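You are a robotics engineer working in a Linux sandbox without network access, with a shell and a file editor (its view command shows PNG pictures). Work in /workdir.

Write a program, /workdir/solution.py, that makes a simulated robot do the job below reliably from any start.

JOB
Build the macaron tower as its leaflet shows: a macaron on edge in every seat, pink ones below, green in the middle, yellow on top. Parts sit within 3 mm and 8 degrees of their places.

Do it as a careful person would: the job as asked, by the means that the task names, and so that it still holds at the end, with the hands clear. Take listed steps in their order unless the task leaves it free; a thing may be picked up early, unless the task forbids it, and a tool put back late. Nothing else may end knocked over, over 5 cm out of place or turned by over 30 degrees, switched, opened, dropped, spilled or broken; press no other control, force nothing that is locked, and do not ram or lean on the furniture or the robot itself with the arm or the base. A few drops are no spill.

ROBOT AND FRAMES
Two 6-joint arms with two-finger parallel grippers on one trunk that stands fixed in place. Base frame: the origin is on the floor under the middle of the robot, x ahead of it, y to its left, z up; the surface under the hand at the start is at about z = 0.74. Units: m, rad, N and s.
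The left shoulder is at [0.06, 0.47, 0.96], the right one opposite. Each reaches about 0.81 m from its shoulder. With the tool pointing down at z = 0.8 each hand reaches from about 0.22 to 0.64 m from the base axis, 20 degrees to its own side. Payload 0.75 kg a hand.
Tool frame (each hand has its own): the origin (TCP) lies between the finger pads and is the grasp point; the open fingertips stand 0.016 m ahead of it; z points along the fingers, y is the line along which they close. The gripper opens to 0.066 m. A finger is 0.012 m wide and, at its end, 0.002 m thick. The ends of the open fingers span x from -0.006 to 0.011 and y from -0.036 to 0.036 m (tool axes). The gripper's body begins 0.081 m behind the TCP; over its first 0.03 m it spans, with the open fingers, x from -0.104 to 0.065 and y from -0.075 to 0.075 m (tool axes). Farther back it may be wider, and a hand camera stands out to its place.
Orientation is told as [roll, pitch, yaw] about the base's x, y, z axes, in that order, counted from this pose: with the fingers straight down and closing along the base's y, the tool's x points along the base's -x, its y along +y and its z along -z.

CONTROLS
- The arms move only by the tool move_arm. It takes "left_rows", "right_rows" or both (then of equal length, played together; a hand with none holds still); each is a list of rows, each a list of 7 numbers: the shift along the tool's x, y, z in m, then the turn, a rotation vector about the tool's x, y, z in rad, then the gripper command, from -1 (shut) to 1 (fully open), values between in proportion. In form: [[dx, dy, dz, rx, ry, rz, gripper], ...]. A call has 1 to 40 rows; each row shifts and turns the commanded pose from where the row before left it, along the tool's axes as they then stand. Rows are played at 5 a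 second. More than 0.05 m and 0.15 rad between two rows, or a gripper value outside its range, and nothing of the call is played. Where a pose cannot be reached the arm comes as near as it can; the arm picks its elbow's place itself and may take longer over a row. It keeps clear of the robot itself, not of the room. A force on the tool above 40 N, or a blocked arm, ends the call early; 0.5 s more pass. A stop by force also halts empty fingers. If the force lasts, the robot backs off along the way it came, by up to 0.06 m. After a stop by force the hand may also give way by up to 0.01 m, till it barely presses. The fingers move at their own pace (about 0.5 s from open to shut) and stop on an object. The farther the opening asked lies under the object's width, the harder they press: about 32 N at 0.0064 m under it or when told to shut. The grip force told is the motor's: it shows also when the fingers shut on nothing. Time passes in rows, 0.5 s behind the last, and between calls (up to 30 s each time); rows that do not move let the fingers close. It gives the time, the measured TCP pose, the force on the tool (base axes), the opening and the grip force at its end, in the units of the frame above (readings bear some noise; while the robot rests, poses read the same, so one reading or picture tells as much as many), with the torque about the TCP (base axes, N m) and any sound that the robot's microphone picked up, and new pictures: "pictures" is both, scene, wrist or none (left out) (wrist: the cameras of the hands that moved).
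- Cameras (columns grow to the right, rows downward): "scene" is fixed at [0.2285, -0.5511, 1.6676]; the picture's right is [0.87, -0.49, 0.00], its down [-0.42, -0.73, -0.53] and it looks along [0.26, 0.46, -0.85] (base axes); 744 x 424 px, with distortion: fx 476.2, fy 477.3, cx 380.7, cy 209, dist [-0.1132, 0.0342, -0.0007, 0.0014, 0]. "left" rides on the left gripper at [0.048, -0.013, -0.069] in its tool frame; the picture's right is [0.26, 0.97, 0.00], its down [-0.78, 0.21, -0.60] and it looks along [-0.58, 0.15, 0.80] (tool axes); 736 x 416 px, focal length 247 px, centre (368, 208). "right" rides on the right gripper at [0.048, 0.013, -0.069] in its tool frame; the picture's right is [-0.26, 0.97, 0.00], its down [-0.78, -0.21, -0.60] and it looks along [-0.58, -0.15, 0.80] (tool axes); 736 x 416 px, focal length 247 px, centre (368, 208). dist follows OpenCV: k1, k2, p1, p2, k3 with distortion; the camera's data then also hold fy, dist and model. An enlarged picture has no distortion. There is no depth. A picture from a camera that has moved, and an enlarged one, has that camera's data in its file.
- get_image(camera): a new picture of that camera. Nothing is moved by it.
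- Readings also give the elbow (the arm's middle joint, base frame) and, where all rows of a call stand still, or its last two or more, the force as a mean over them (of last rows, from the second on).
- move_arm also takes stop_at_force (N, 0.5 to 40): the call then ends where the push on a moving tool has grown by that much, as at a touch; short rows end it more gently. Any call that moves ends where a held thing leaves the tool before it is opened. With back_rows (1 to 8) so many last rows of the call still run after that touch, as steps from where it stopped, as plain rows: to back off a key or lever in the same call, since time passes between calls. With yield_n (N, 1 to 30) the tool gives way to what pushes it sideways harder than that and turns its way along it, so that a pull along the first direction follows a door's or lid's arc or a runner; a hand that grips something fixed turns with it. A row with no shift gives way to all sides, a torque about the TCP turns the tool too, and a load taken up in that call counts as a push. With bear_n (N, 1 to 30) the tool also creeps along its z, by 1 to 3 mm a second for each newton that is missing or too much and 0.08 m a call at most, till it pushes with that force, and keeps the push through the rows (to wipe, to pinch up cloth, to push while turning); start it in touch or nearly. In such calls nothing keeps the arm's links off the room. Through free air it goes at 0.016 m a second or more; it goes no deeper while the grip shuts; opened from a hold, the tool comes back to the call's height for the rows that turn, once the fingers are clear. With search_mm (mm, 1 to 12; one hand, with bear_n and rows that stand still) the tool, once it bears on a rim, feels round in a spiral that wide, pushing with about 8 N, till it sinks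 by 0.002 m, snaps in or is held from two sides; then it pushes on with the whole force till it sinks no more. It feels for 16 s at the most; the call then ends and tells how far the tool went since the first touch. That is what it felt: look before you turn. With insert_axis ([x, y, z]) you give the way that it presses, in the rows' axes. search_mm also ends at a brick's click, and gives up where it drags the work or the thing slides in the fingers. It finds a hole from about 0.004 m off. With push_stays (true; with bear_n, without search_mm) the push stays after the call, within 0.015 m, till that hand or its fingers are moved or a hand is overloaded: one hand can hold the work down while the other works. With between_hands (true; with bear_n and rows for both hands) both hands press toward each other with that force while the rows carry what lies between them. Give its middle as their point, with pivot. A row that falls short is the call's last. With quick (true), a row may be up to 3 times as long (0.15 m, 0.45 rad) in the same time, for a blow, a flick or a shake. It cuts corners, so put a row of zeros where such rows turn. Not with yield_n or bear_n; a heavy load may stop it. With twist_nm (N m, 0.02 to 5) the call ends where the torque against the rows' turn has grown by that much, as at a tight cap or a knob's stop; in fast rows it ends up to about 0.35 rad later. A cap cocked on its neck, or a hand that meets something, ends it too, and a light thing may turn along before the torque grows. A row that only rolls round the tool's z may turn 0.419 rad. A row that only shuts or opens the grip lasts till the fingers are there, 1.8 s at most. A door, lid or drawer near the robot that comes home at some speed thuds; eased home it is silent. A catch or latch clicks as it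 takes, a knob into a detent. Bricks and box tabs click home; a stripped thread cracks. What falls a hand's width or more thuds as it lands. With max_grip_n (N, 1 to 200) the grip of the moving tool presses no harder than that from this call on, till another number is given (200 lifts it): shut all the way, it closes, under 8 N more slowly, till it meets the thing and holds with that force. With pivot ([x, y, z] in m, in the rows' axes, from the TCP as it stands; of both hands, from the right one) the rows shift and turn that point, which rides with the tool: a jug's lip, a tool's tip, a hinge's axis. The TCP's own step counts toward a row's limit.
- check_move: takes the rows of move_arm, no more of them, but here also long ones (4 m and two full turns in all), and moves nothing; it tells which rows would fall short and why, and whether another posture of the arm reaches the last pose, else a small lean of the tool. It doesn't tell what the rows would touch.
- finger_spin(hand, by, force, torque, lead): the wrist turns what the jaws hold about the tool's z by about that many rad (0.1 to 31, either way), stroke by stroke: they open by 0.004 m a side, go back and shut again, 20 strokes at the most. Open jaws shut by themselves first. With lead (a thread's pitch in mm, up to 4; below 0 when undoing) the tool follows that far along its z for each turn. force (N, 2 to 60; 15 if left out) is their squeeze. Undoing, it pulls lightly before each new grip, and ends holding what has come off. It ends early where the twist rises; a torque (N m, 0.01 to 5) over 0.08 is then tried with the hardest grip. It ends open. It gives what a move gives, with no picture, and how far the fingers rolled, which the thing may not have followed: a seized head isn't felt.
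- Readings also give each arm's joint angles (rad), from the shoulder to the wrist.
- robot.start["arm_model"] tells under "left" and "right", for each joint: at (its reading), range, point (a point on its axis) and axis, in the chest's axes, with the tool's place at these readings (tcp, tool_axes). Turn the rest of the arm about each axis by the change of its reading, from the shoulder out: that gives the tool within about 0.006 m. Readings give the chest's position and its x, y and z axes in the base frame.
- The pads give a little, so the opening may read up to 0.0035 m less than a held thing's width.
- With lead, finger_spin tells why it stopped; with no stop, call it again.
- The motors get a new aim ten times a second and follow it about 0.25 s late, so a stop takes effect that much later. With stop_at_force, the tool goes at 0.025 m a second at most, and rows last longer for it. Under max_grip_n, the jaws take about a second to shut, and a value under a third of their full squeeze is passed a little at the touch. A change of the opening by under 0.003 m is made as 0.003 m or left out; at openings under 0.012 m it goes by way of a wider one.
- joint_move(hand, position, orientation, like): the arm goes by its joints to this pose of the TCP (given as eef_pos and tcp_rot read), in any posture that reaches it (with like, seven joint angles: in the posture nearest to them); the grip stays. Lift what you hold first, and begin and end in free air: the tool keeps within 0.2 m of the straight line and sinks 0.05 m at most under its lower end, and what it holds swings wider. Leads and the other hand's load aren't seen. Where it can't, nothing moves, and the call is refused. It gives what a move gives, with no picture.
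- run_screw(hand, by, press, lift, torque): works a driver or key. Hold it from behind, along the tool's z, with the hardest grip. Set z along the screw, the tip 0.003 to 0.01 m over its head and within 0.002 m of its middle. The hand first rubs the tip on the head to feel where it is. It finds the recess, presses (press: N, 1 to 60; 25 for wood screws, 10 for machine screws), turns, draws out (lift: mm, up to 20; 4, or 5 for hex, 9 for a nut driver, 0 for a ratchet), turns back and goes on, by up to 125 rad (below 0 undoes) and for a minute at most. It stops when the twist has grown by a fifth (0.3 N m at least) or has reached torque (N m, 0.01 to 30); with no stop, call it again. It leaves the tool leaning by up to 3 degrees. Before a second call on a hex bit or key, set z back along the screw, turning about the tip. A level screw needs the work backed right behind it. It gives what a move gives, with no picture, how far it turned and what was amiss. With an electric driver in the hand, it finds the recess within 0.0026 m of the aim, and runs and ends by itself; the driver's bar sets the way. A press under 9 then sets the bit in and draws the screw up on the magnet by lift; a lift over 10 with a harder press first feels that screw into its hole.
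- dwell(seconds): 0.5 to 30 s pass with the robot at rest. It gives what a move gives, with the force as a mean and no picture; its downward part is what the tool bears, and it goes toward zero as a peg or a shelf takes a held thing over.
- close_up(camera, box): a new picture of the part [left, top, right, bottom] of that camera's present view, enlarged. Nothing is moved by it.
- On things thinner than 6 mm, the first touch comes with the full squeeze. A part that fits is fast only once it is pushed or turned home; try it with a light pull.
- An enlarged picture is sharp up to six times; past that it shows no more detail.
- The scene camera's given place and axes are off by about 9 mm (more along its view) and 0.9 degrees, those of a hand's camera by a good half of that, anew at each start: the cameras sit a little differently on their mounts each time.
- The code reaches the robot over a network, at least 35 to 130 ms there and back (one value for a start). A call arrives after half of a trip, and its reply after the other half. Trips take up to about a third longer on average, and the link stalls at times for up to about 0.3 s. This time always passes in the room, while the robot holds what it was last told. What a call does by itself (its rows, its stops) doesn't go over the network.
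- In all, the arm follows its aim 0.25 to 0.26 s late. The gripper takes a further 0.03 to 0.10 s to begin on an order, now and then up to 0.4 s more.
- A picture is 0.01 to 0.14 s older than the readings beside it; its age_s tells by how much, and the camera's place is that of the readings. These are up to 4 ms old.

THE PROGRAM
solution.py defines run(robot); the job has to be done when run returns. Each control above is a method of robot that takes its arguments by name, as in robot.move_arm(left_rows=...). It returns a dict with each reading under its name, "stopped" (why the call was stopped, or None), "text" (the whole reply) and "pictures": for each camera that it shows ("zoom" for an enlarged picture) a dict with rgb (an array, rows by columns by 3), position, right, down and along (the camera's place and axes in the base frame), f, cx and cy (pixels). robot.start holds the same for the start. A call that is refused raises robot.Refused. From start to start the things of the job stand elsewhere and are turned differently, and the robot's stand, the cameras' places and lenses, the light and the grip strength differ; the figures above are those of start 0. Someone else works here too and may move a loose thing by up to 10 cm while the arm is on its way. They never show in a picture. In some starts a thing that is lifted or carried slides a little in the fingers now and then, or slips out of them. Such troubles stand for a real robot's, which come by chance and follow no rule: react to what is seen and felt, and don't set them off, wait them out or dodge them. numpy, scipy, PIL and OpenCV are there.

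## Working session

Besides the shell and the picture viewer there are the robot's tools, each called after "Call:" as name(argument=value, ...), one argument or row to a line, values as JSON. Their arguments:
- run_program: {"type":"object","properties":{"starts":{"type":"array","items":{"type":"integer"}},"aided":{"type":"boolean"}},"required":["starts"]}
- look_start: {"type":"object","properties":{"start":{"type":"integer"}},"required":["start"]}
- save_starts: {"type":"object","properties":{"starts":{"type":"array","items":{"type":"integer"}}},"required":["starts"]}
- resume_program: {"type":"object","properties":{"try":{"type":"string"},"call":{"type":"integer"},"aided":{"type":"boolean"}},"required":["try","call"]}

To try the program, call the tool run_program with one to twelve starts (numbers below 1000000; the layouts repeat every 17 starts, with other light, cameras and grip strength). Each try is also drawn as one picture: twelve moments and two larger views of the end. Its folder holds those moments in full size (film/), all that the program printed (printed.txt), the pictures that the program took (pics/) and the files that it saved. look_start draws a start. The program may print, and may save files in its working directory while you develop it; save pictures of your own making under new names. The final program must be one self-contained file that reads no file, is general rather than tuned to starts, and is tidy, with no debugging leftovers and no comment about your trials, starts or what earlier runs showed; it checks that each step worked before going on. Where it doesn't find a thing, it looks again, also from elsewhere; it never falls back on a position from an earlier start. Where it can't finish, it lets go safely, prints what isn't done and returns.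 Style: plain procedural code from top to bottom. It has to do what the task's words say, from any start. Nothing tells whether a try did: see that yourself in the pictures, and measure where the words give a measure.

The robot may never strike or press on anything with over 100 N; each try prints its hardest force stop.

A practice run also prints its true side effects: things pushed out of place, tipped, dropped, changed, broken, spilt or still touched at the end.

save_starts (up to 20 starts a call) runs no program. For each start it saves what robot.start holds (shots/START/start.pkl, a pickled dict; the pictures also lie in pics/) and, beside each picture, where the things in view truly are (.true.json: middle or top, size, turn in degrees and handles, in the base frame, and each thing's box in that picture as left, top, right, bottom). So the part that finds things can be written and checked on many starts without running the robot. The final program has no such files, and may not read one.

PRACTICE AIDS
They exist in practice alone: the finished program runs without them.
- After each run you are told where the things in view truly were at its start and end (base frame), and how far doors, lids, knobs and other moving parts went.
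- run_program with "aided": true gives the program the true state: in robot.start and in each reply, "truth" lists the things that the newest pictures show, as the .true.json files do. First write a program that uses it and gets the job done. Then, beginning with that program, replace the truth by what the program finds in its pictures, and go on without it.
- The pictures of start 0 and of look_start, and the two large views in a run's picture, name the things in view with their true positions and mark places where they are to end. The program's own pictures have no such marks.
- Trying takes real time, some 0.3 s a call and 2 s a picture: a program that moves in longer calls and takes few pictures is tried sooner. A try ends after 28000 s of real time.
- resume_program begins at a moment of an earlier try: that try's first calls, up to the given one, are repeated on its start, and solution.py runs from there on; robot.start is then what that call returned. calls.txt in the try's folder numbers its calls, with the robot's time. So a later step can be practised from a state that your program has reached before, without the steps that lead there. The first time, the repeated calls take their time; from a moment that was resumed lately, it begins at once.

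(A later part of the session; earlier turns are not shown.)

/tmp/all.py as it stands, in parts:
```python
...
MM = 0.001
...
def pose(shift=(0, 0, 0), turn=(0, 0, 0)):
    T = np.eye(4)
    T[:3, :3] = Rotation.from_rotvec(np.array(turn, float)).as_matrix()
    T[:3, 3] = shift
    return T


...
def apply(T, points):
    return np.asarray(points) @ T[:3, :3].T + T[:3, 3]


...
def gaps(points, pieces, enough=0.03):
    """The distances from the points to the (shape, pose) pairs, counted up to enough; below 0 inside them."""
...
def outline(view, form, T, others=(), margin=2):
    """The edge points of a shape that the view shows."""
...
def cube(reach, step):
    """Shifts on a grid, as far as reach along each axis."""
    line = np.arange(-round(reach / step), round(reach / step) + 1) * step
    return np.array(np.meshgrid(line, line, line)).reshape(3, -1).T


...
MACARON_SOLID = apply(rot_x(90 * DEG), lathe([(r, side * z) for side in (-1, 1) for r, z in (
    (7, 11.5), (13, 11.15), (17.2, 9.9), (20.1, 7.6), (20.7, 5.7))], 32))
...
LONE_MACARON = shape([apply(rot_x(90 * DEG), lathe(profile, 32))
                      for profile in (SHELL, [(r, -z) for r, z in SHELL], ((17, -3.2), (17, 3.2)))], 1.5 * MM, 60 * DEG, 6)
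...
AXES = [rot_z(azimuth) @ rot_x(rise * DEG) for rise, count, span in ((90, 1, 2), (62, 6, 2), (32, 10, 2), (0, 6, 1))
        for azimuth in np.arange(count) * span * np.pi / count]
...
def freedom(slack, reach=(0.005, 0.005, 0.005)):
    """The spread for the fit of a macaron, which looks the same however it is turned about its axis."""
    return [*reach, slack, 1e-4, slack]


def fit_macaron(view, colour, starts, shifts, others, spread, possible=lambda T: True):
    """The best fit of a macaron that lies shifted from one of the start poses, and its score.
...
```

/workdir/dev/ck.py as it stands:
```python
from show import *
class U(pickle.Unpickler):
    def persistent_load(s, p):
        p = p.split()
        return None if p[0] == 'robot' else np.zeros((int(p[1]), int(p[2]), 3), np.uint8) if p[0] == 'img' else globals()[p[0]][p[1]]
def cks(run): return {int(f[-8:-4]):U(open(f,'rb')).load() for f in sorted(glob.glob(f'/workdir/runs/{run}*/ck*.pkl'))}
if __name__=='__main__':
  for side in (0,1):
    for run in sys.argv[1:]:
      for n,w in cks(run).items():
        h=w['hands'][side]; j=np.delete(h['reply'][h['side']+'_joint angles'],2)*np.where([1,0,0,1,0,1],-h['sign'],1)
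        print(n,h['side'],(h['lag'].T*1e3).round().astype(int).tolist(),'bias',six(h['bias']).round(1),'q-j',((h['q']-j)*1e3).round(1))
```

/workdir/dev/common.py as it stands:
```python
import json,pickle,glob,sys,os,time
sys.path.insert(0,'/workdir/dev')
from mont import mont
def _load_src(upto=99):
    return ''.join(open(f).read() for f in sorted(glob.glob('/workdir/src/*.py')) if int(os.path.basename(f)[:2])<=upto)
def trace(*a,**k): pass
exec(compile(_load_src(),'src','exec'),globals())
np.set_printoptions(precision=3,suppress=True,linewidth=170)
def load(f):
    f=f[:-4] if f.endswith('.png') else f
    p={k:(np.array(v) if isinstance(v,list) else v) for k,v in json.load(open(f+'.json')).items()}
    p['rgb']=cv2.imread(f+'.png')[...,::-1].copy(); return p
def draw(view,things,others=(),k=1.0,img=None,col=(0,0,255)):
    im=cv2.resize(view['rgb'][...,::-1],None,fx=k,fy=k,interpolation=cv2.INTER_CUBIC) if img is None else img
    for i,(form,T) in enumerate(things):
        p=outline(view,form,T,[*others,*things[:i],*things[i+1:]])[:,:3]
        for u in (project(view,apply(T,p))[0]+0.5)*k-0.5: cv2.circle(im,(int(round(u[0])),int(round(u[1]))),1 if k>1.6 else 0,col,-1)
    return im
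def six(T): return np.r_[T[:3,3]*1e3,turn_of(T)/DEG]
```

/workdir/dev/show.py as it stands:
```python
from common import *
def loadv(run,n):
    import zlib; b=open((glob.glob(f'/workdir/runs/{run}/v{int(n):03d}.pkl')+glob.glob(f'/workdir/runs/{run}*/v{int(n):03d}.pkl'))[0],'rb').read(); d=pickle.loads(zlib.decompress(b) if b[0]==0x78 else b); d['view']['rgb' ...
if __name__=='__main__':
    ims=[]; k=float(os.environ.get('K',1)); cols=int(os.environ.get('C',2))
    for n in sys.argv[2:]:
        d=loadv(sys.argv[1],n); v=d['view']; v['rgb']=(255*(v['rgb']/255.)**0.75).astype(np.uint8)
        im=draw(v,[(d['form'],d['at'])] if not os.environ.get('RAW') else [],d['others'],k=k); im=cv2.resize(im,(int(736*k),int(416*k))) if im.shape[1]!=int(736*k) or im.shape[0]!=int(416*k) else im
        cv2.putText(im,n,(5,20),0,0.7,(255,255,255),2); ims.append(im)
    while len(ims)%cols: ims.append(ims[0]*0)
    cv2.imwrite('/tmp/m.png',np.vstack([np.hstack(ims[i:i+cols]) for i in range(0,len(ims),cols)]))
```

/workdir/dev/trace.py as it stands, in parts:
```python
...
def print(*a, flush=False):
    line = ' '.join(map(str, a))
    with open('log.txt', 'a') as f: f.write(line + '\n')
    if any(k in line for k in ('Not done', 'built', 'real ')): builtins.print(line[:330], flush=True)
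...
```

View /tmp/m.png

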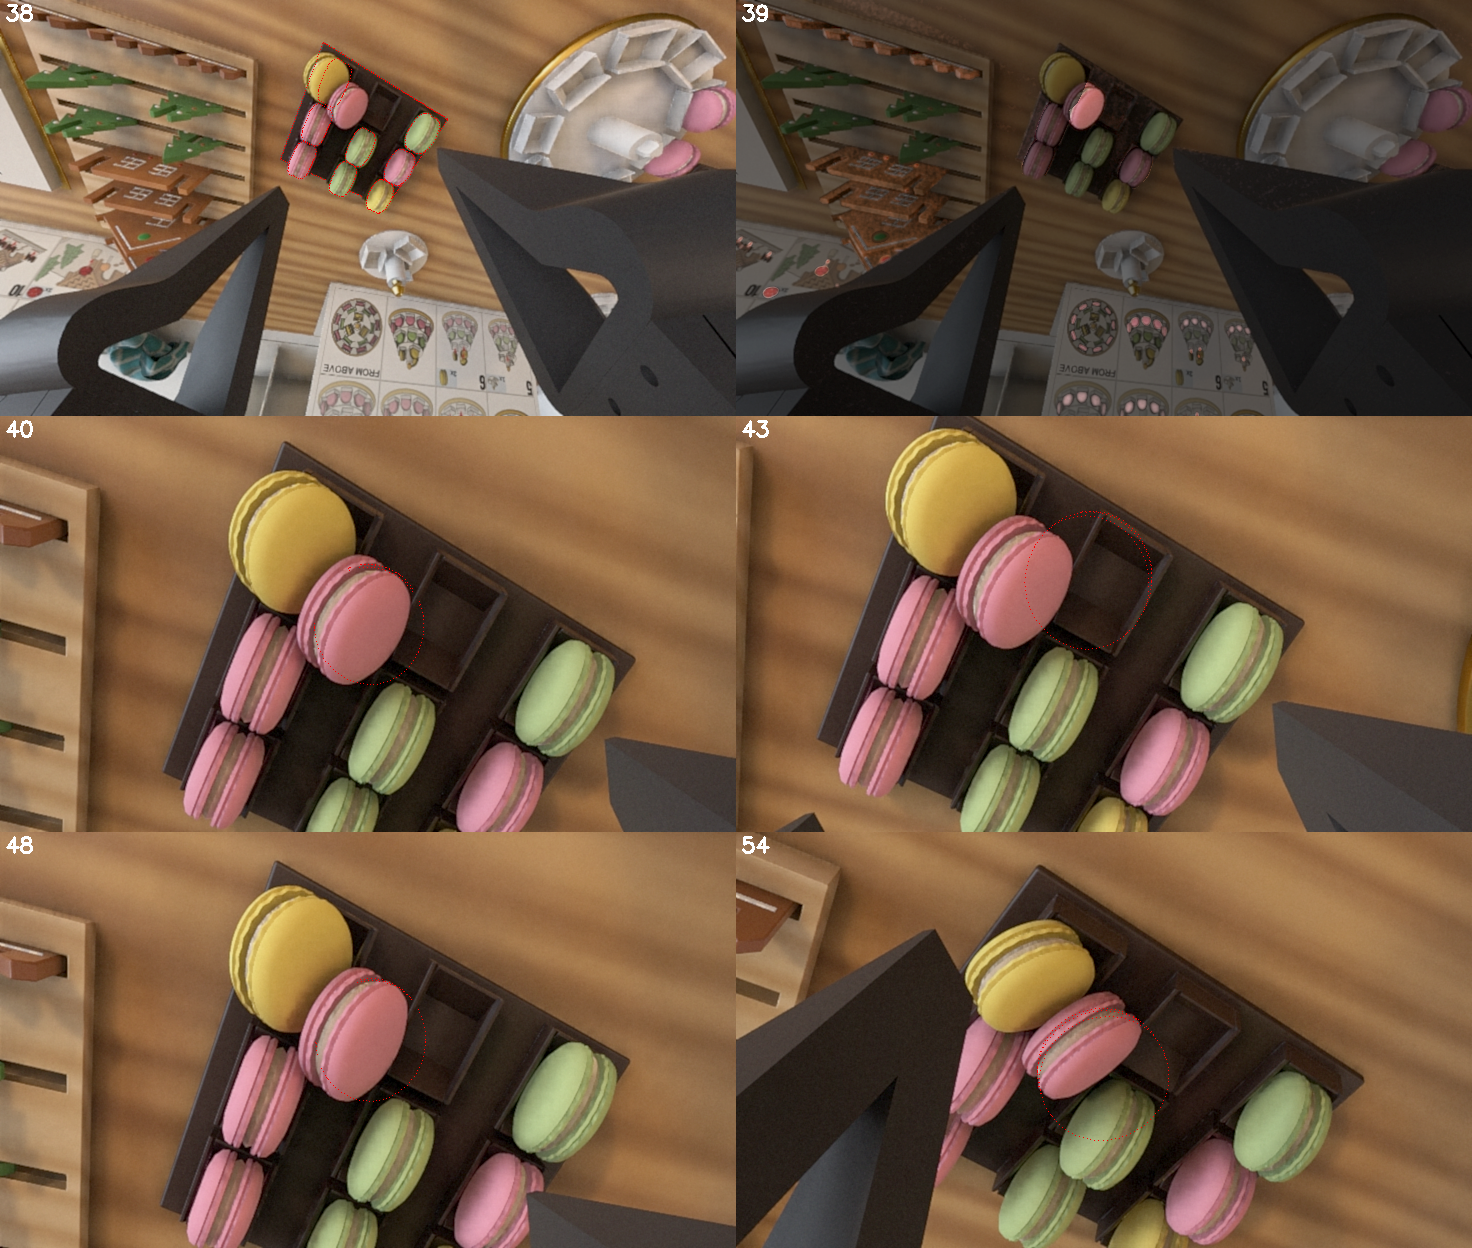

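```bash
cd /workdir/dev; cat t_stray2.py; cat > t_s3.py <<'E'
from ck import *
run='038_start19'; w=cks(run); n=max(k for k in w if k<=121); w=w[n]
for nv in (40,48,54):
    d=loadv(run,nv); v=d['view']; others=d['others']
    starts=[pose((0.418,-0.3,z))@a for z in (0.772,) for a in AXES]
    T,s=fit_macaron(v,'pink',starts,cube(18*MM,3*MM),others,freedom(0.25))
    pts=apply(T,np.vstack([MACARON_SOLID,0.6*MACARON_SOLID,np.zeros(3)]))
    print(nv,T[:3,3],T[:3,1],s,[round(gaps(pts,[o]).min()*1e3,1) for o in others],len(outline(v,LONE_MACARON,T,others))/len(outline(v,LONE_MACARON,T)))
E
python3 t_s3.py
```

```text
"""accepted and near-accepted stray candidates against the truth"""
import re,sys,glob,pickle,zlib,numpy as np
for d in sorted(sum((glob.glob(f'/workdir/runs/{r}*') for r in sys.argv[1:]),[])):
  for l in open(d+'/log.txt'):
    if 'STRAY?' not in l: continue
    A=[np.array(a.split(),float) for a in re.findall(r'\[([^\]]*)\]',l)]; w=l.split(); s=float(w[-3])
    if s<0.4: continue
    t=pickle.loads(zlib.decompress(open(f'{d}/{w[-1]}.pkl','rb').read()))['truth'] or []
    m=[x for x in t if x['name']=='macaron']; best=min(m,key=lambda x:np.linalg.norm(x['centre']-A[0])) if m else None
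    print(d[-11:],w[0],w[-1],'%.2f'%s,A[0],'axis z %.2f'%A[1][2],'clear',A[2],'|',best and (round(np.linalg.norm(best['centre']-A[0])*1e3),best['centre'],best['tilt']))
40 [ 0.417 -0.299  0.773] [0.237 0.783 0.575] 0.7773272473370143 [np.float64(30.0), np.float64(1.5), np.float64(-6.7), np.float64(30.0), np.float64(0.3), np.float64(7.7), np.float64(30.0), np.float64(30.0), np.float64(30.0), np.float64(30.0)] 0.8803418803418803
48 [ 0.418 -0.298  0.773] [0.242 0.779 0.578] 0.7697527710083184 [np.float64(30.0), np.float64(1.1), np.float64(-7.4), np.float64(30.0), np.float64(-0.3), np.float64(8.2), np.float64(30.0), np.float64(30.0), np.float64(30.0), np.float64(30.0)] 0.8154506437768241
54 [ 0.416 -0.307  0.773] [0.23  0.779 0.583] 0.7754567251307748 [np.float64(30.0), np.float64(1.1), np.float64(-7.5), np.float64(30.0), np.float64(-0.3), np.float64(8.6), np.float64(30.0), np.float64(30.0), np.float64(30.0), np.float64(30.0)] 0.8461538461538461
```

```bash
cd /workdir; awk '$1>=1220 && $1<=1300' runs/038_start31/log.txt | cut -c1-150 | head -70; cd dev; python3 show.py 038_start31 259 896 900 902
```

```text
1220 2506s look rack [-12.1 29.4 -16.5 | 7.3 2.1 -0.6] 0.8369 v886
1220 2506s look rack [9.6 7.8 32.9 | -3.8 -3.5 3.7] 0.6918 v887
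1220 2506s look base [-20.6 28.1 -14.5 | 1.0 1.3 -0.9] 0.5272 v888
1220 2506s patches v889
1221 2506s STRAY? [0.431 0.129 0.766] [-0.897 -0.323  0.303] [-0.004  0.004] 5.931e-05 0 v890
1222 2506s STRAY? [0.43  0.099 0.769] [-0.985  0.011  0.171] [-0.003  0.008] 0.2074 0.0225 v891
1223 2506s STRAY? [0.426 0.063 0.771] [-0.828  0.546 -0.127] [-0.003  0.009] 0.01593 0 v892
1225 2521s look rack [-9.0 15.4 4.6 | -0.4 -17.7 -3.0] 0.8017 v893
1225 2521s look base [11.7 -14.5 1.1 | 0.0 -0.6 1.4] 0.6804 v894
1225 2521s patches v895
1226 2521s STRAY? [0.25  0.135 0.78 ] [ 0.889 -0.328  0.318] [-0.001  0.019] 0.6512 0 v896
1226 2521s ===== green 2 2 10 
1228 2528s look base [2.0 -4.2 2.3 | 0.5 -0.4 0.3] 0.6804 v897
1229 2528s stray [17.4 -2.3 -19.2 | 19.4 -0.1 0.6] 0.3405 v898
1229 2528s ===== green 2 1 11 
1229 2528s LOST [0.517 0.318 0.862] 
1234 2538s look base [3.4 12.5 -11.8 | 0.7 -4.3 -0.3] 0.6094 v899
1234 2538s look rack [7.0 10.0 -19.5 | 0.1 1.6 -2.4] 0.4996 v900
1234 2538s patches v901
1235 2538s STRAY? [0.484 0.43  0.78 ] [ 0.15   0.988 -0.045] [0.004 0.019] 0.7753 0.3777 v902
1235 2538s ===== green 2 2 11 
1237 2545s look rack [22.3 -10.8 -23.2 | 15.1 -6.2 4.8] 0.4885 v903
1238 2545s stray [2.5 8.0 -12.1 | 3.9 0.6 0.5] 0.7391 v904
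1238 2545s plan left 0 0.8657 
1241 2557s look rack [13.3 9.1 3.9 | 4.4 -1.5 0.1] 0.4689 v905
1242 2557s stray [-9.4 -7.3 -4.1 | -2.8 -0.0 -0.4] 0.6564 v906
1242 2557s miss [4.6 4.4 -136.1 | 1.5 1.9 0.2] 
1245 2561s stray [6.1 6.8 -8.9 | 0.5 -0.0 1.3] 0.6615 v907
1245 2561s miss [5.2 -6.3 -12.7 | 0.8 0.1 1.0] 
1251 2569s lined [0.3 0.4 0.6 | -0.1 -0.1 0.1] 
1253 2569s stray [3.9 1.1 -5.9 | -0.9 -0.0 -1.9] 0.6713 v908
1253 2569s miss [4.1 -1.1 -5.2 | -1.0 -0.1 -1.8] 
1255 2573s lined [0.1 -0.2 -0.5 | 0.0 0.1 -0.0] 
1257 2573s stray [-4.7 -0.2 6.6 | 1.3 0.0 1.8] 0.5923 v909
1257 2573s miss [-4.6 -0.1 6.1 | 1.3 0.1 1.8] 
1261 2579s lined [0.0 0.4 -0.4 | 0.1 -0.2 -0.1] 
1263 2579s stray [1.4 0.0 -1.1 | 1.1 0.0 0.1] 0.6594 v910
1263 2579s miss [1.4 0.8 -1.5 | 1.2 -0.2 0.1] 
1265 2583s end [0.4 -0.6 0.5 | 0.1 -0.1 0.0] 
1266 2585s grip 0.0224 
1268 2588s target middle tier 2 0.5637 [0.378 0.084 0.834] False 
1270 2593s look middle tier [-5.4 18.9 -0.4 | 1.3 0.5 -0.7] 0.6885 v911
1270 2593s held [-2.8 -0.3 9.0 | -2.3 -0.0 -1.0] [ 0.007 -0.     0.009] 0.6331 v912
1270 2593s miss [4.1 -17.2 -83.9 | 4.0 0.6 0.1] 
1272 2597s look middle tier [-0.2 -0.4 0.4 | -0.1 0.1 -0.2] 0.756 v913
1272 2597s held [0.1 -0.3 -0.0 | -0.1 0.0 0.0] [ 0.007 -0.     0.009] 0.675 v914
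1272 2597s miss [0.3 0.2 -4.2 | -0.4 0.1 -0.1] 
1278 2605s lined [1.2 -0.2 0.2 | 0.2 -0.0 0.1] 
1279 2605s look middle tier [-0.2 0.2 -0.2 | 0.0 -0.1 -0.1] 0.7447 v915
1279 2605s held [-0.0 -0.3 0.0 | -0.1 -0.0 0.0] [ 0.007 -0.     0.009] 0.6623 v916
1279 2605s miss [1.1 -0.5 -0.2 | 0.2 0.1 0.1] 
1281 2608s end [0.8 -0.0 0.0 | 0.1 0.1 -0.2] 
1285 2612s look middle tier [0.2 0.1 -0.1 | -0.0 0.1 0.8] 0.7243 v917
1285 2612s seated middle tier 2 [-0.2 -0.6 0.8 | 2.6 0.0 1.5] 0.6 1 0.7314 v918
1285 2612s ===== green 1 1 0 
1285 2612s plan right 0 1.113 
1289 2627s look rack [3.0 -4.9 0.6 | 3.1 -0.9 -3.1] 0.8688 v919
1289 2627s miss [2.9 -10.5 -134.3 | -3.0 -1.9 -3.2] 
1291 2629s look rack [1.0 1.3 0.4 | -0.2 0.1 -0.6] 0.8314 v920
1291 2629s miss [-1.1 1.7 -2.7 | 0.1 -0.3 -0.7] 
1293 2632s lined [0.4 0.3 0.6 | 0.0 0.2 -0.1] 
1294 2632s look rack [0.2 0.0 -0.3 | -0.1 -0.1 0.1] 0.8358 v921
1294 2632s miss [0.4 0.5 0.3 | 0.2 0.1 0.0] 
1296 2635s end [0.3 0.6 -0.6 | -0.0 0.0 0.0] 
1297 2637s grip 0.0224 
1299 2640s target middle tier 5 0.7333 [0.286 0.067 0.834] False 
```

View /tmp/m.png

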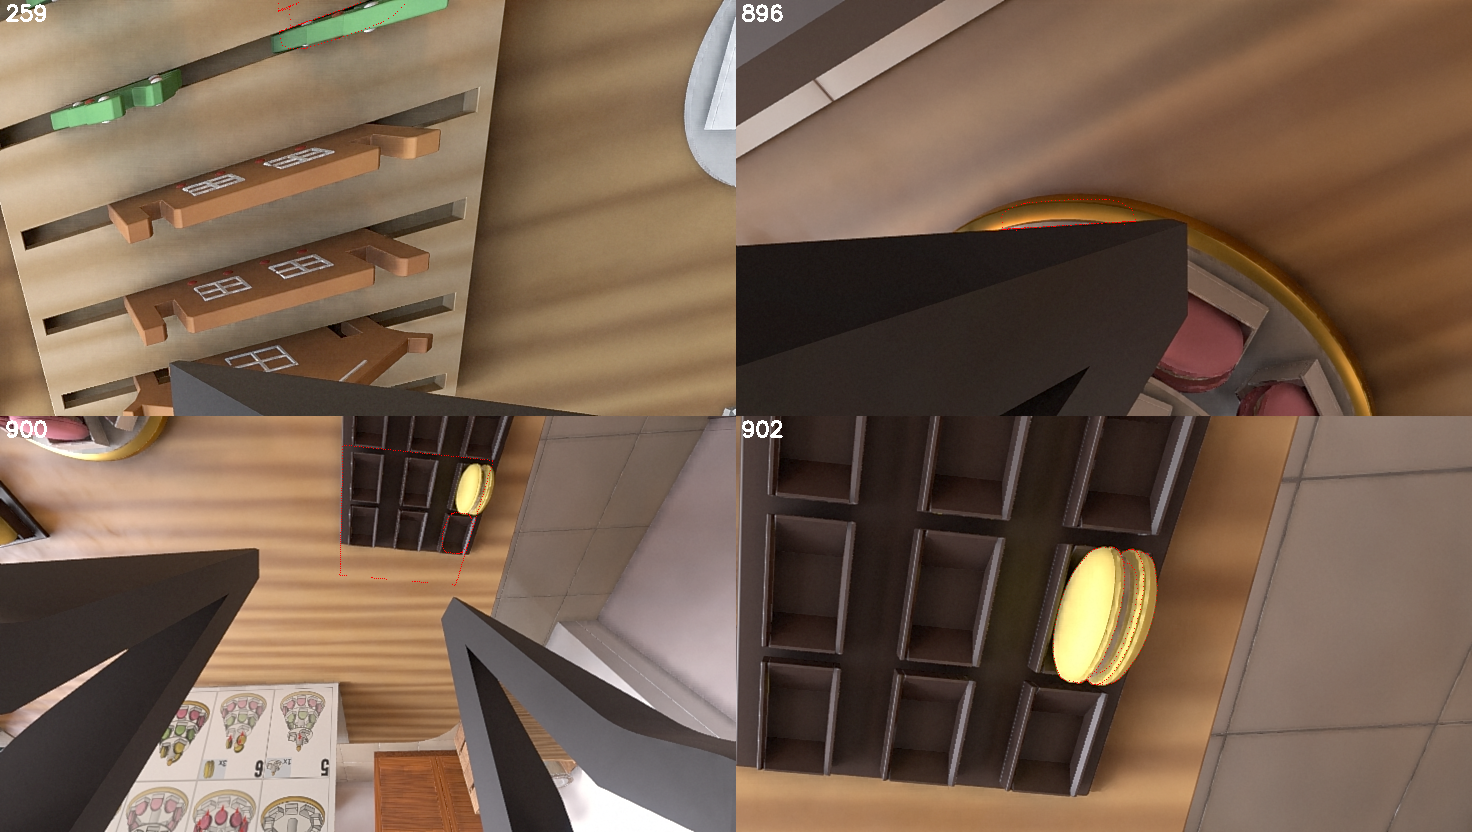

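```bash
cd /workdir; ls; du -sh runs; wc -l src/*.py; cat dev/build.sh; cat dev/resume.sh
```

```text
__pycache__
bak
dev
pics
runs
shots
solution.py
src
start0
3.7G	runs
   64 src/10_math.py
  185 src/20_solids.py
   61 src/25_search.py
   87 src/30_parts.py
  202 src/40_arm.py
  221 src/50_seeing.py
  231 src/55_colours.py
  113 src/58_reaching.py
  200 src/60_macarons.py
  178 src/70_tiers.py
   84 src/90_run.py
 1626 total
#!/bin/bash
cd /workdir; cat src/*.py dev/trace.py "$@" > solution.py; python3 -m py_compile solution.py
#!/bin/bash
# resume.sh RUN CALL [extra files]
cd /workdir; R=$1; C=$2; shift 2
python3 -c "
import zlib,base64
print('_RESUME = (%d, %r)'%($C, base64.b64encode(zlib.compress(open('runs/$R/ck%04d.pkl'%$C,'rb').read()))))" > /tmp/resume_blob.py
dev/build.sh /tmp/resume_blob.py "$@"
```

```bash
cd /workdir; cat src/10_math.py src/20_solids.py src/25_search.py src/30_parts.py
```

```text
import functools
import heapq

import cv2
import numpy as np
from scipy.spatial import ConvexHull
from scipy.spatial.transform import Rotation

MM = 0.001
DEG = np.pi / 180
UP = np.array([0, 0, 1.0])


# ---------------------------------------------------------------- poses (4 x 4 matrices)

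def pose(shift=(0, 0, 0), turn=(0, 0, 0)):
    T = np.eye(4)
    T[:3, :3] = Rotation.from_rotvec(np.array(turn, float)).as_matrix()
    T[:3, 3] = shift
    return T


def rot_x(angle):
    return pose(turn=(angle, 0, 0))


def rot_y(angle):
    return pose(turn=(0, angle, 0))


def rot_z(angle):
    return pose(turn=(0, 0, angle))


def inv(T):
    return np.linalg.inv(T)


def apply(T, points):
    return np.asarray(points) @ T[:3, :3].T + T[:3, 3]


def turn_of(T):
    return Rotation.from_matrix(T[:3, :3]).as_rotvec()


def yaw_of(T):
    return np.arctan2(T[1, 0] - T[0, 1], T[0, 0] + T[1, 1])


def norm(v):
    return np.linalg.norm(v, axis=-1)


def wrap(angle, period=2 * np.pi):
    return (angle + period / 2) % period - period / 2


def raised(T, height):
    return pose((0, 0, height)) @ T


def azimuth_of(v):
    return np.arctan2(v[1], v[0])

# ---------------------------------------------------------------- shapes made of convex solids

def lathe(profile, sides):
    """Corners of a solid of revolution about z, from (radius, height) pairs in mm."""
    a = np.arange(sides) * 2 * np.pi / sides
    return np.vstack([np.c_[r * np.cos(a), r * np.sin(a), np.full(sides, z)] for r, z in profile]) * MM


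def box(x, y, z):
    return np.array([(a, b, c) for a in x for b in y for c in z]) * MM


def shape(solids, spacing=2.5 * MM, crease=35 * DEG, contrast=5):
    """The planes of convex solids, and points along their edges.

    Each edge point has its place, its direction, the normals on both sides, whether it is a crease, its weight,
    and the contrast from which an edge in a picture counts for it."""
    hulls, parts = [], []
    for corners in solids:
        hull = ConvexHull(corners)
        middle = corners.mean(0)
        hulls.append((np.unique(hull.equations.round(6), axis=0), middle, norm(corners - middle).max()))
        face, side = np.nonzero(hull.neighbors > np.arange(len(hull.neighbors))[:, None])
        n1, n2 = hull.equations[face, :3], hull.equations[hull.neighbors[face, side], :3]
        a, b = corners[hull.simplices[face, (side + 1) % 3]], corners[hull.simplices[face, (side + 2) % 3]]
        count = np.where((n1 * n2).sum(1) < 0.99999, np.maximum(1, np.round(norm(b - a) / spacing)), 0).astype(int)
        k = np.repeat(np.arange(len(count)), count)
        along = np.concatenate([(np.arange(n) + 0.5) / n for n in count if n])[:, None]
        parts.append(np.c_[a[k] + along * (b - a)[k], ((b - a) / norm(b - a)[:, None])[k], n1[k], n2[k],
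                           (n1 * n2).sum(1)[k] < np.cos(crease), np.minimum(1, norm(b - a)[k] / count[k] / spacing),
                           np.full(len(k), contrast)])
    return {'hulls': hulls, 'edges': np.vstack(parts)}


def blank(form):
    """A shape that hides what is behind it, but whose own edges are not looked for."""
    return {'hulls': form['hulls'], 'edges': form['edges'][:0]}


def joined(pieces):
    """One shape from (shape, pose) pairs."""
    hulls, edges = [], []
    for form, T in pieces:
        hulls += [(planes @ inv(T), apply(T, middle), radius) for planes, middle, radius in form['hulls']]
        e = form['edges']
        edges.append(np.hstack([apply(T, e[:, :3]), *(e[:, k:k + 3] @ T[:3, :3].T for k in (3, 6, 9)), e[:, 12:]]))
    return {'hulls': hulls, 'edges': np.vstack(edges)}


def gaps(points, pieces, enough=0.03):
    """The distances from the points to the (shape, pose) pairs, counted up to enough; below 0 inside them."""
    least = np.full(len(points), enough)
    for form, T in pieces:
        p = apply(inv(T), points)
        for planes, middle, radius in form['hulls']:
            k = np.nonzero(norm(p - middle) < radius + enough)[0]
            least[k] = np.minimum(least[k], (p[k] @ planes[:, :3].T + planes[:, 3]).max(1))
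    return least


def hidden(points, eye, pieces):
    """Which points are hidden from the eye by the (shape, pose) pairs."""
    result = np.zeros(len(points), bool)
    for form, T in pieces:
        p, e = apply(inv(T), points), apply(inv(T), eye)
        ray = e - p
        for planes, middle, radius in form['hulls']:
            t = np.clip(((middle - p) * ray).sum(1) / (ray * ray).sum(1), 0, 1)
            k = np.nonzero((norm(p + t[:, None] * ray - middle) < radius) & ~result)[0]
            if len(k):
                slope = ray[k] @ planes[:, :3].T + 1e-12
                t = -(p[k] @ planes[:, :3].T + planes[:, 3] + 0.12 * MM) / slope
                result[k] = np.where(slope < 0, t, 0).max(1).clip(0) < np.where(slope > 0, t, 1).min(1).clip(None, 1)
    return result


def project(view, points):
    """Pixels and depths of points that are given in the frame of the view's camera pose."""
    p = apply(inv(view['pose']), points)
    depth = p[..., 2]
    return p[..., :2] / np.maximum(depth, 0.005)[..., None] * view['f'] + view['centre'], depth


def in_picture(view, pixels, margin=2):
    height, width = view['rgb'].shape[:2]
    return ((pixels > margin) & (pixels < [width - 1 - margin, height - 1 - margin])).all(-1)


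def outline(view, form, T, others=(), margin=2):
    """The edge points of a shape that the view shows."""
    e = form['edges']
    eye = view['pose'][:3, 3]
    ray = apply(inv(T), eye) - e[:, :3]
    front1, front2 = (ray * e[:, 6:9]).sum(1) > 0, (ray * e[:, 9:12]).sum(1) > 0
    e = e[(front1 ^ front2) | (front1 & (e[:, 12] > 0))]
    pixels, depth = project(view, apply(T, e[:, :3]))
    e = e[in_picture(view, pixels, margin) & (depth > 0.02)]
    return e[~hidden(apply(T, e[:, :3]), eye, [(form, T), *others])]


def view_of(picture):
    """A picture without distortion, with its camera's pose."""
    T = np.eye(4)
    T[:3, :3] = Rotation.from_matrix(np.c_[picture['right'], picture['down'], picture['along']]).as_matrix()
    T[:3, 3] = picture['position']
    rgb, f = np.ascontiguousarray(picture['rgb']), picture['f']
    centre = np.array([picture['cx'], picture['cy']]) - 0.5
    if picture.get('dist') is not None:
        given = np.array([[f, 0, centre[0]], [0, picture.get('fy', f), centre[1]], [0, 0, 1]])
        plain = np.array([[f, 0, centre[0]], [0, f, centre[1]], [0, 0, 1]])
        rgb = cv2.undistort(rgb, given, np.array(picture['dist'], float), None, plain)
    return {'rgb': rgb, 'pose': T, 'f': f, 'centre': centre}


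def normals_of(view, points, directions):
    """Pixels of edge points, and the edges' normals in the picture."""
    pixels = project(view, points)[0]
    d = project(view, points + 0.2 * MM * directions)[0] - pixels
    return pixels, d[..., ::-1] * [-1, 1] / (norm(d)[..., None] + 1e-9)


def edges_across(view, pixels, normals, reach, contrast):
    """Offsets and strengths (0 to 1) of the picture's edges along each normal."""
    if 'smooth' not in view:
        view['smooth'] = cv2.GaussianBlur(view['rgb'].astype(np.float32), (0, 0), 0.7)
    steps = np.arange(-reach - 2, reach + 2.1, 0.5)
    profile = 0
    for aside in (-1.5, 0, 1.5):
        at = (pixels + aside * normals[:, ::-1] * [-1, 1])[:, None] + steps[:, None] * normals[:, None]
        profile = profile + cv2.remap(view['smooth'], at.astype(np.float32), None, cv2.INTER_LINEAR,
                                      borderMode=cv2.BORDER_REPLICATE) / 3
    slope = norm(profile[:, 3:] - profile[:, :-3]) / 1.5
    before, here, after = slope[:, :-2], slope[:, 1:-1], slope[:, 2:]
    peak = (here > before) & (here >= after)
    offsets = steps[1:-4] + 0.75 + 0.25 * np.where(peak, (before - after) / (before - 2 * here + after - 1e-6), 0)
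    return offsets, peak * here ** 2 / (here ** 2 + contrast[:, None] ** 2)


def match_table(offsets, strengths, grid, width):
    """For each edge point and each offset of the grid: the likeliest edge near it, and how well that bears it out."""
    strongest = np.argsort(-strengths, axis=1)[:, :8]
    offsets, strengths = (np.take_along_axis(values, strongest, 1) for values in (offsets, strengths))
    best = (strengths[:, None] * np.exp(-0.5 * ((offsets[:, None] - grid[:, None]) / width) ** 2)).argmax(2)
    return np.take_along_axis(offsets, best, 1), np.take_along_axis(strengths, best, 1)


def stepped(T, step):
    """The pose T moved by a shift and a turn about its own axes."""
    return T @ pose(step[:3], step[3:])


def fit(view, form, T, spread, others=(), scatters=(4, 2, 0), blur=1):
    """Pulls a shape's edges onto the picture's edges; spread tells how far each of its six freedoms may go.

    Each round starts from many poses, scattered by so many pixels, and keeps the best.
    Gives the pose and the share of the outline that was found."""
    start, stiffness, dice = T, np.diag(1 / np.array(spread, float) ** 2), np.random.default_rng(0)
    for scatter in scatters:
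        edges = outline(view, form, T, others)
        if len(edges) < 10:
            return T, 0
        points, weights, numbers = edges[:, :3], edges[:, 13], np.arange(len(edges))
        pixels, normals = normals_of(view, apply(T, points), edges[:, 3:6] @ T[:3, :3].T)
        J = np.array([((project(view, apply(stepped(T, step), points))[0] - pixels) * normals).sum(1)
                      for step in np.eye(6) * 1e-5]).T / 1e-5
        reach = int(2.5 * scatter + 3 * blur)
        found, grid = edges_across(view, pixels, normals, reach, edges[:, 14]), np.arange(-reach, reach + 0.1, 0.5)
        gone = np.r_[(inv(start) @ T)[:3, 3], turn_of(inv(start) @ T)]
        cloud = inv(stiffness + 6 * J.T @ (J * weights[:, None]) / weights.sum() / (scatter + 0.01) ** 2)
        steps = dice.normal(size=(1 + int(20 * scatter), 6)) @ np.linalg.cholesky(cloud).T
        steps[0] = 0
        for width in np.array((2, 1.4, 1) if scatter else (1,)) * blur:
            offsets, strengths = match_table(*found, grid, width)
            for _ in range(4):
                moved = steps @ J.T
                k = (2 * (moved + reach)).round().astype(int).clip(0, len(grid) - 1)
                liking = weights * strengths[numbers, k] * np.exp(-0.5 * ((offsets[numbers, k] - moved) / width) ** 2)
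                A = stiffness + (liking @ (J[:, :, None] * J[:, None]).reshape(-1, 36)).reshape(-1, 6, 6) / width ** 2
                b = (liking * offsets[numbers, k]) @ J / width ** 2 - stiffness @ gone
                steps = np.linalg.solve(A, b[..., None])[..., 0]
        best = (liking.sum(1) - 0.5 * ((gone + steps) ** 2 @ stiffness.diagonal())).argmax()
        T, score = stepped(T, steps[best]), liking[best].sum() / (weights.sum() + 3)
    return T, score



def cube(reach, step):
    """Shifts on a grid, as far as reach along each axis."""
    line = np.arange(-round(reach / step), round(reach / step) + 1) * step
    return np.array(np.meshgrid(line, line, line)).reshape(3, -1).T


def best_of(fits):
    return max(fits, key=lambda result: result[1])


def edge_maps(view, blur):
    """For six directions, how near each pixel is to an edge across that direction."""
    grey = cv2.GaussianBlur(view['rgb'].astype(np.float32), (0, 0), 0.9)
    gx, gy = cv2.Sobel(grey, -1, 1, 0) / 8, cv2.Sobel(grey, -1, 0, 1) / 8
    whole = (gx ** 2 + gy ** 2).sum(2)
    maps = []
    for angle in np.arange(6) * np.pi / 6:
        c, s = np.cos(angle), np.sin(angle)
        part = ((gx * c + gy * s) ** 2).sum(2).astype(np.float32)
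        beside = [cv2.warpAffine(part, np.array([[1, 0, k * c], [0, 1, k * s]]), part.shape[::-1]) for k in (-1, 1)]
        edge = ((part >= np.maximum(*beside)) * (part / (whole + 1e-6)) ** 4 * part / (part + 16)).astype(np.float32)
        near = np.minimum(1, cv2.GaussianBlur(edge, (0, 0), blur) * blur * 2.5)
        maps.append(near - 0.7 * cv2.GaussianBlur(near, (0, 0), 3 * blur))
    return np.array(maps)


def edge_scores(view, maps, form, T, shifts, others=()):
    """How well the outline of a shape lies on the picture's edges when it is shifted from the pose T."""
    edges = outline(view, form, T, others, margin=-40)
    if len(edges) < 10:
        return np.zeros(len(shifts))
    edges = edges[np.searchsorted(np.cumsum(edges[:, 13]), np.linspace(0, edges[:, 13].sum(), 302)[1:-1])]
    points = apply(T, edges[:, :3])
    normals = normals_of(view, points, edges[:, 3:6] @ T[:3, :3].T)[1]
    direction = np.round(np.arctan2(normals[:, 1], normals[:, 0]) / (np.pi / 6)).astype(int) % 6
    into_camera = inv(view['pose']).astype(np.float32)
    p = apply(into_camera, points.astype(np.float32)) + (shifts.astype(np.float32) @ into_camera[:3, :3].T)[:, None]
    scale = view['f'] / np.maximum(p[..., 2], 0.005)
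    column, row = ((p[..., k] * scale + (view['centre'][k] + 0.5)).astype(int) for k in (0, 1))
    inside = (column > 1) & (column < maps.shape[2] - 2) & (row > 1) & (row < maps.shape[1] - 2)
    return (maps[direction, row * inside, column * inside] * inside).sum(1) / (0.5 * inside.sum(1) + 150)


def search(view, form, T, reach, yaws, others=(), heights=(0,), step=3 * MM, count=3):
    """The likeliest few poses of a shape that stands within reach of T, turned by one of the yaws."""
    maps = edge_maps(view, np.clip(0.5 * step * view['f'] / norm(T[:3, 3] - view['pose'][:3, 3]), 1, 6))
    tiles = int(np.ceil(reach / 0.07))
    middles = (2 * np.arange(tiles) + 1 - tiles) * reach / tiles
    line = np.arange(-reach / tiles, reach / tiles + step / 2, step)
    shifts = np.array([(x, y, z) for x in line for y in line for z in heights])
    starts = [pose((x, y, 0)) @ T @ rot_z(yaw) for x in middles for y in middles for yaw in yaws]
    scores = np.array([edge_scores(view, maps, form, start, shifts, others) for start in starts])
    places = np.array([start[:3, 3] + shifts for start in starts])
    poses = []
    for _ in range(count):
        i, k = np.unravel_index(scores.argmax(), scores.shape)
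        poses.append(pose(shifts[k]) @ starts[i])
        scores[norm((places - places[i, k])[..., :2]) < max(2.5 * step, reach / 10)] = -1
    return poses

# ---------------------------------------------------------------- the parts (sizes in mm)

TABLE = 0.74
LEAN = 10 * DEG
MACARON_RADIUS = 20.5 * MM


def pocket(back_height):
    """A seat: x runs along it, y through the macaron's faces, z up from its floor."""
    walls = [np.array([(x, side * y, z) for x in (-20.4, 20.4)
                       for y, z in ((12.35, -3), (15.1, -3), (15.1, height), (12.35, height - 2))]) * MM
             for side, height in ((-1, back_height), (1, 10.75))]
    ends = [np.array([(side * x, y, z) for y in (-12.35, 12.35)
                      for x, z in ((9.7, 0), (9.7, -3), (20.4, -3), (20.4, 10.75))]) * MM for side in (-1, 1)]
    return walls + ends


def peg(height):
    """The three-cornered peg on a column; one of its long faces looks along x."""
    return np.vstack([apply(rot_z(k * 120 * DEG), np.array([(6 - cut, side * (5.77 - 0.577 * cut), height + z)]) * MM)
                      for cut, z in ((0, 0), (0, 9.5), (1.8, 12)) for k in range(3) for side in (-1, 1)])


def tier(name, count, first, ring, floor, radius, column, solids):
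    floors = [rot_z((first + 360 * k / count - 90) * DEG) @ pose((0, ring * MM, floor * MM)) @ rot_x(LEAN)
              for k in range(count)]
    solids = solids + [lathe([(16.1, floor - 3.3), (14, column)], 32)]
    solids += [apply(T, solid) for T in floors for solid in pocket(17.75)]
    return {'name': name, 'shape': shape(solids), 'radius': radius * MM, 'column': column * MM,
            'period': 360 / count * DEG, 'height': (column + 12) * MM,
            'seats': [T @ pose((0, 0, MACARON_RADIUS)) for T in floors]}


BASE = tier('base', 9, 30, 82, 18.4, 107, 68,
            [lathe([(107, 0), (107, 7.7), (103, 12)], 72), lathe([(98.3, 12), (98.3, 15)], 72), peg(68)])
MIDDLE = tier('middle tier', 6, 0, 58, 6.3, 78, 56, [lathe([(78, 0), (78, 3)], 72), peg(56)])
TOP = tier('top tier', 3, 30, 36, 6.3, 57, 56,
           [lathe([(57.1, 0), (57.1, 3)], 72), lathe([(8, 56), (6, 60)], 24),
            lathe([(6, 60), (10.6, 67.7), (5.3, 77.7)], 24)])
TOP['height'] = 78 * MM
PEG = shape([peg(0)], 1 * MM, contrast=3)


MACARON_SOLID = apply(rot_x(90 * DEG), lathe([(r, side * z) for side in (-1, 1) for r, z in (
    (7, 11.5), (13, 11.15), (17.2, 9.9), (20.1, 7.6), (20.7, 5.7))], 32))
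MACARON = shape([MACARON_SOLID], crease=90 * DEG, contrast=15)
SHELL = ((7, 11.5), (13, 11.2), (17.2, 9.9), (20.3, 7.7), (20.9, 3.2))
LONE_MACARON = shape([apply(rot_x(90 * DEG), lathe(profile, 32))
                      for profile in (SHELL, [(r, -z) for r, z in SHELL], ((17, -3.2), (17, 3.2)))], 1.5 * MM, 60 * DEG, 6)
SLOTS = [pose((x * 45.8 * MM, y * 51.9 * MM, 27.5 * MM)) for x in (-1, 0, 1) for y in (-1, 0, 1)]
SLOT_WALLS = blank(shape([apply(raised(slot, -MACARON_RADIUS), solid) for slot in SLOTS for solid in pocket(10.75)]))
RACK = {'name': 'rack', 'radius': 104 * MM, 'period': np.pi, 'height': 48 * MM, 'seats': SLOTS,
        'shape': joined([(shape([box((-69.6, 69.6), (-77.2, 77.2), (0, 4.3))], contrast=10), np.eye(4)),
                         (SLOT_WALLS, np.eye(4))])}
STRAY = {'name': 'stray macaron', 'radius': MACARON_RADIUS, 'height': MACARON_RADIUS, 'seats': [np.eye(4)],
         'shape': {'hulls': [], 'edges': MACARON['edges'][:0]}}


def finger_solids(opening):
    """Both fingers in the tool frame."""
    def inner(z):
        return 0.111 * (16 - z)

    wedge = [(x, y, z) for x, outer, z in ((9.2, 1.6, 16), (-0.9, 1.6, 16), (19.7, 27.1, -39.2), (-28.8, 24.7, -58))
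             for y in (inner(z), outer)]
    knuckle = [(x, y, z) for x, z in ((19.7, -39.2), (26.9, -45.3), (27.9, -49.3), (27.7, -53), (25.7, -55.8),
                                      (21.8, -58.5), (-10, -58.5)) for y in (inner(z), 26.7)]
    root = [(x, y, z) for x in (-30, 19) for y in (8, 27) for z in (-58, -81)]
    return [(np.array(solid) * MM + [0, opening / 2, 0]) * [1, side, 1]
            for side in (1, -1) for solid in (wedge, knuckle, root)]


def finger_shape(opening):
    """The fingers, with those of their edges that the hand's own camera shows well."""
    form = shape(finger_solids(opening), 1.5 * MM)
    x, _, z = form['edges'][:, :3].T
    form['edges'] = form['edges'][(z > -0.036) | ((z > -0.057) & ((x > 0.0205) | (x < -0.021)))]
    return form


@functools.lru_cache
def hand_shape(opening):
    """The fingers with the gripper's body and the camera."""
    body = [box((-104, 65), (-40, 40), (-200, -81)), box((-40, 40), (-75, 75), (-111, -81)),
            box((35, 62), (-28, 28), (-81, -62))]
    return shape(finger_solids(opening) + body, 4 * MM)
```

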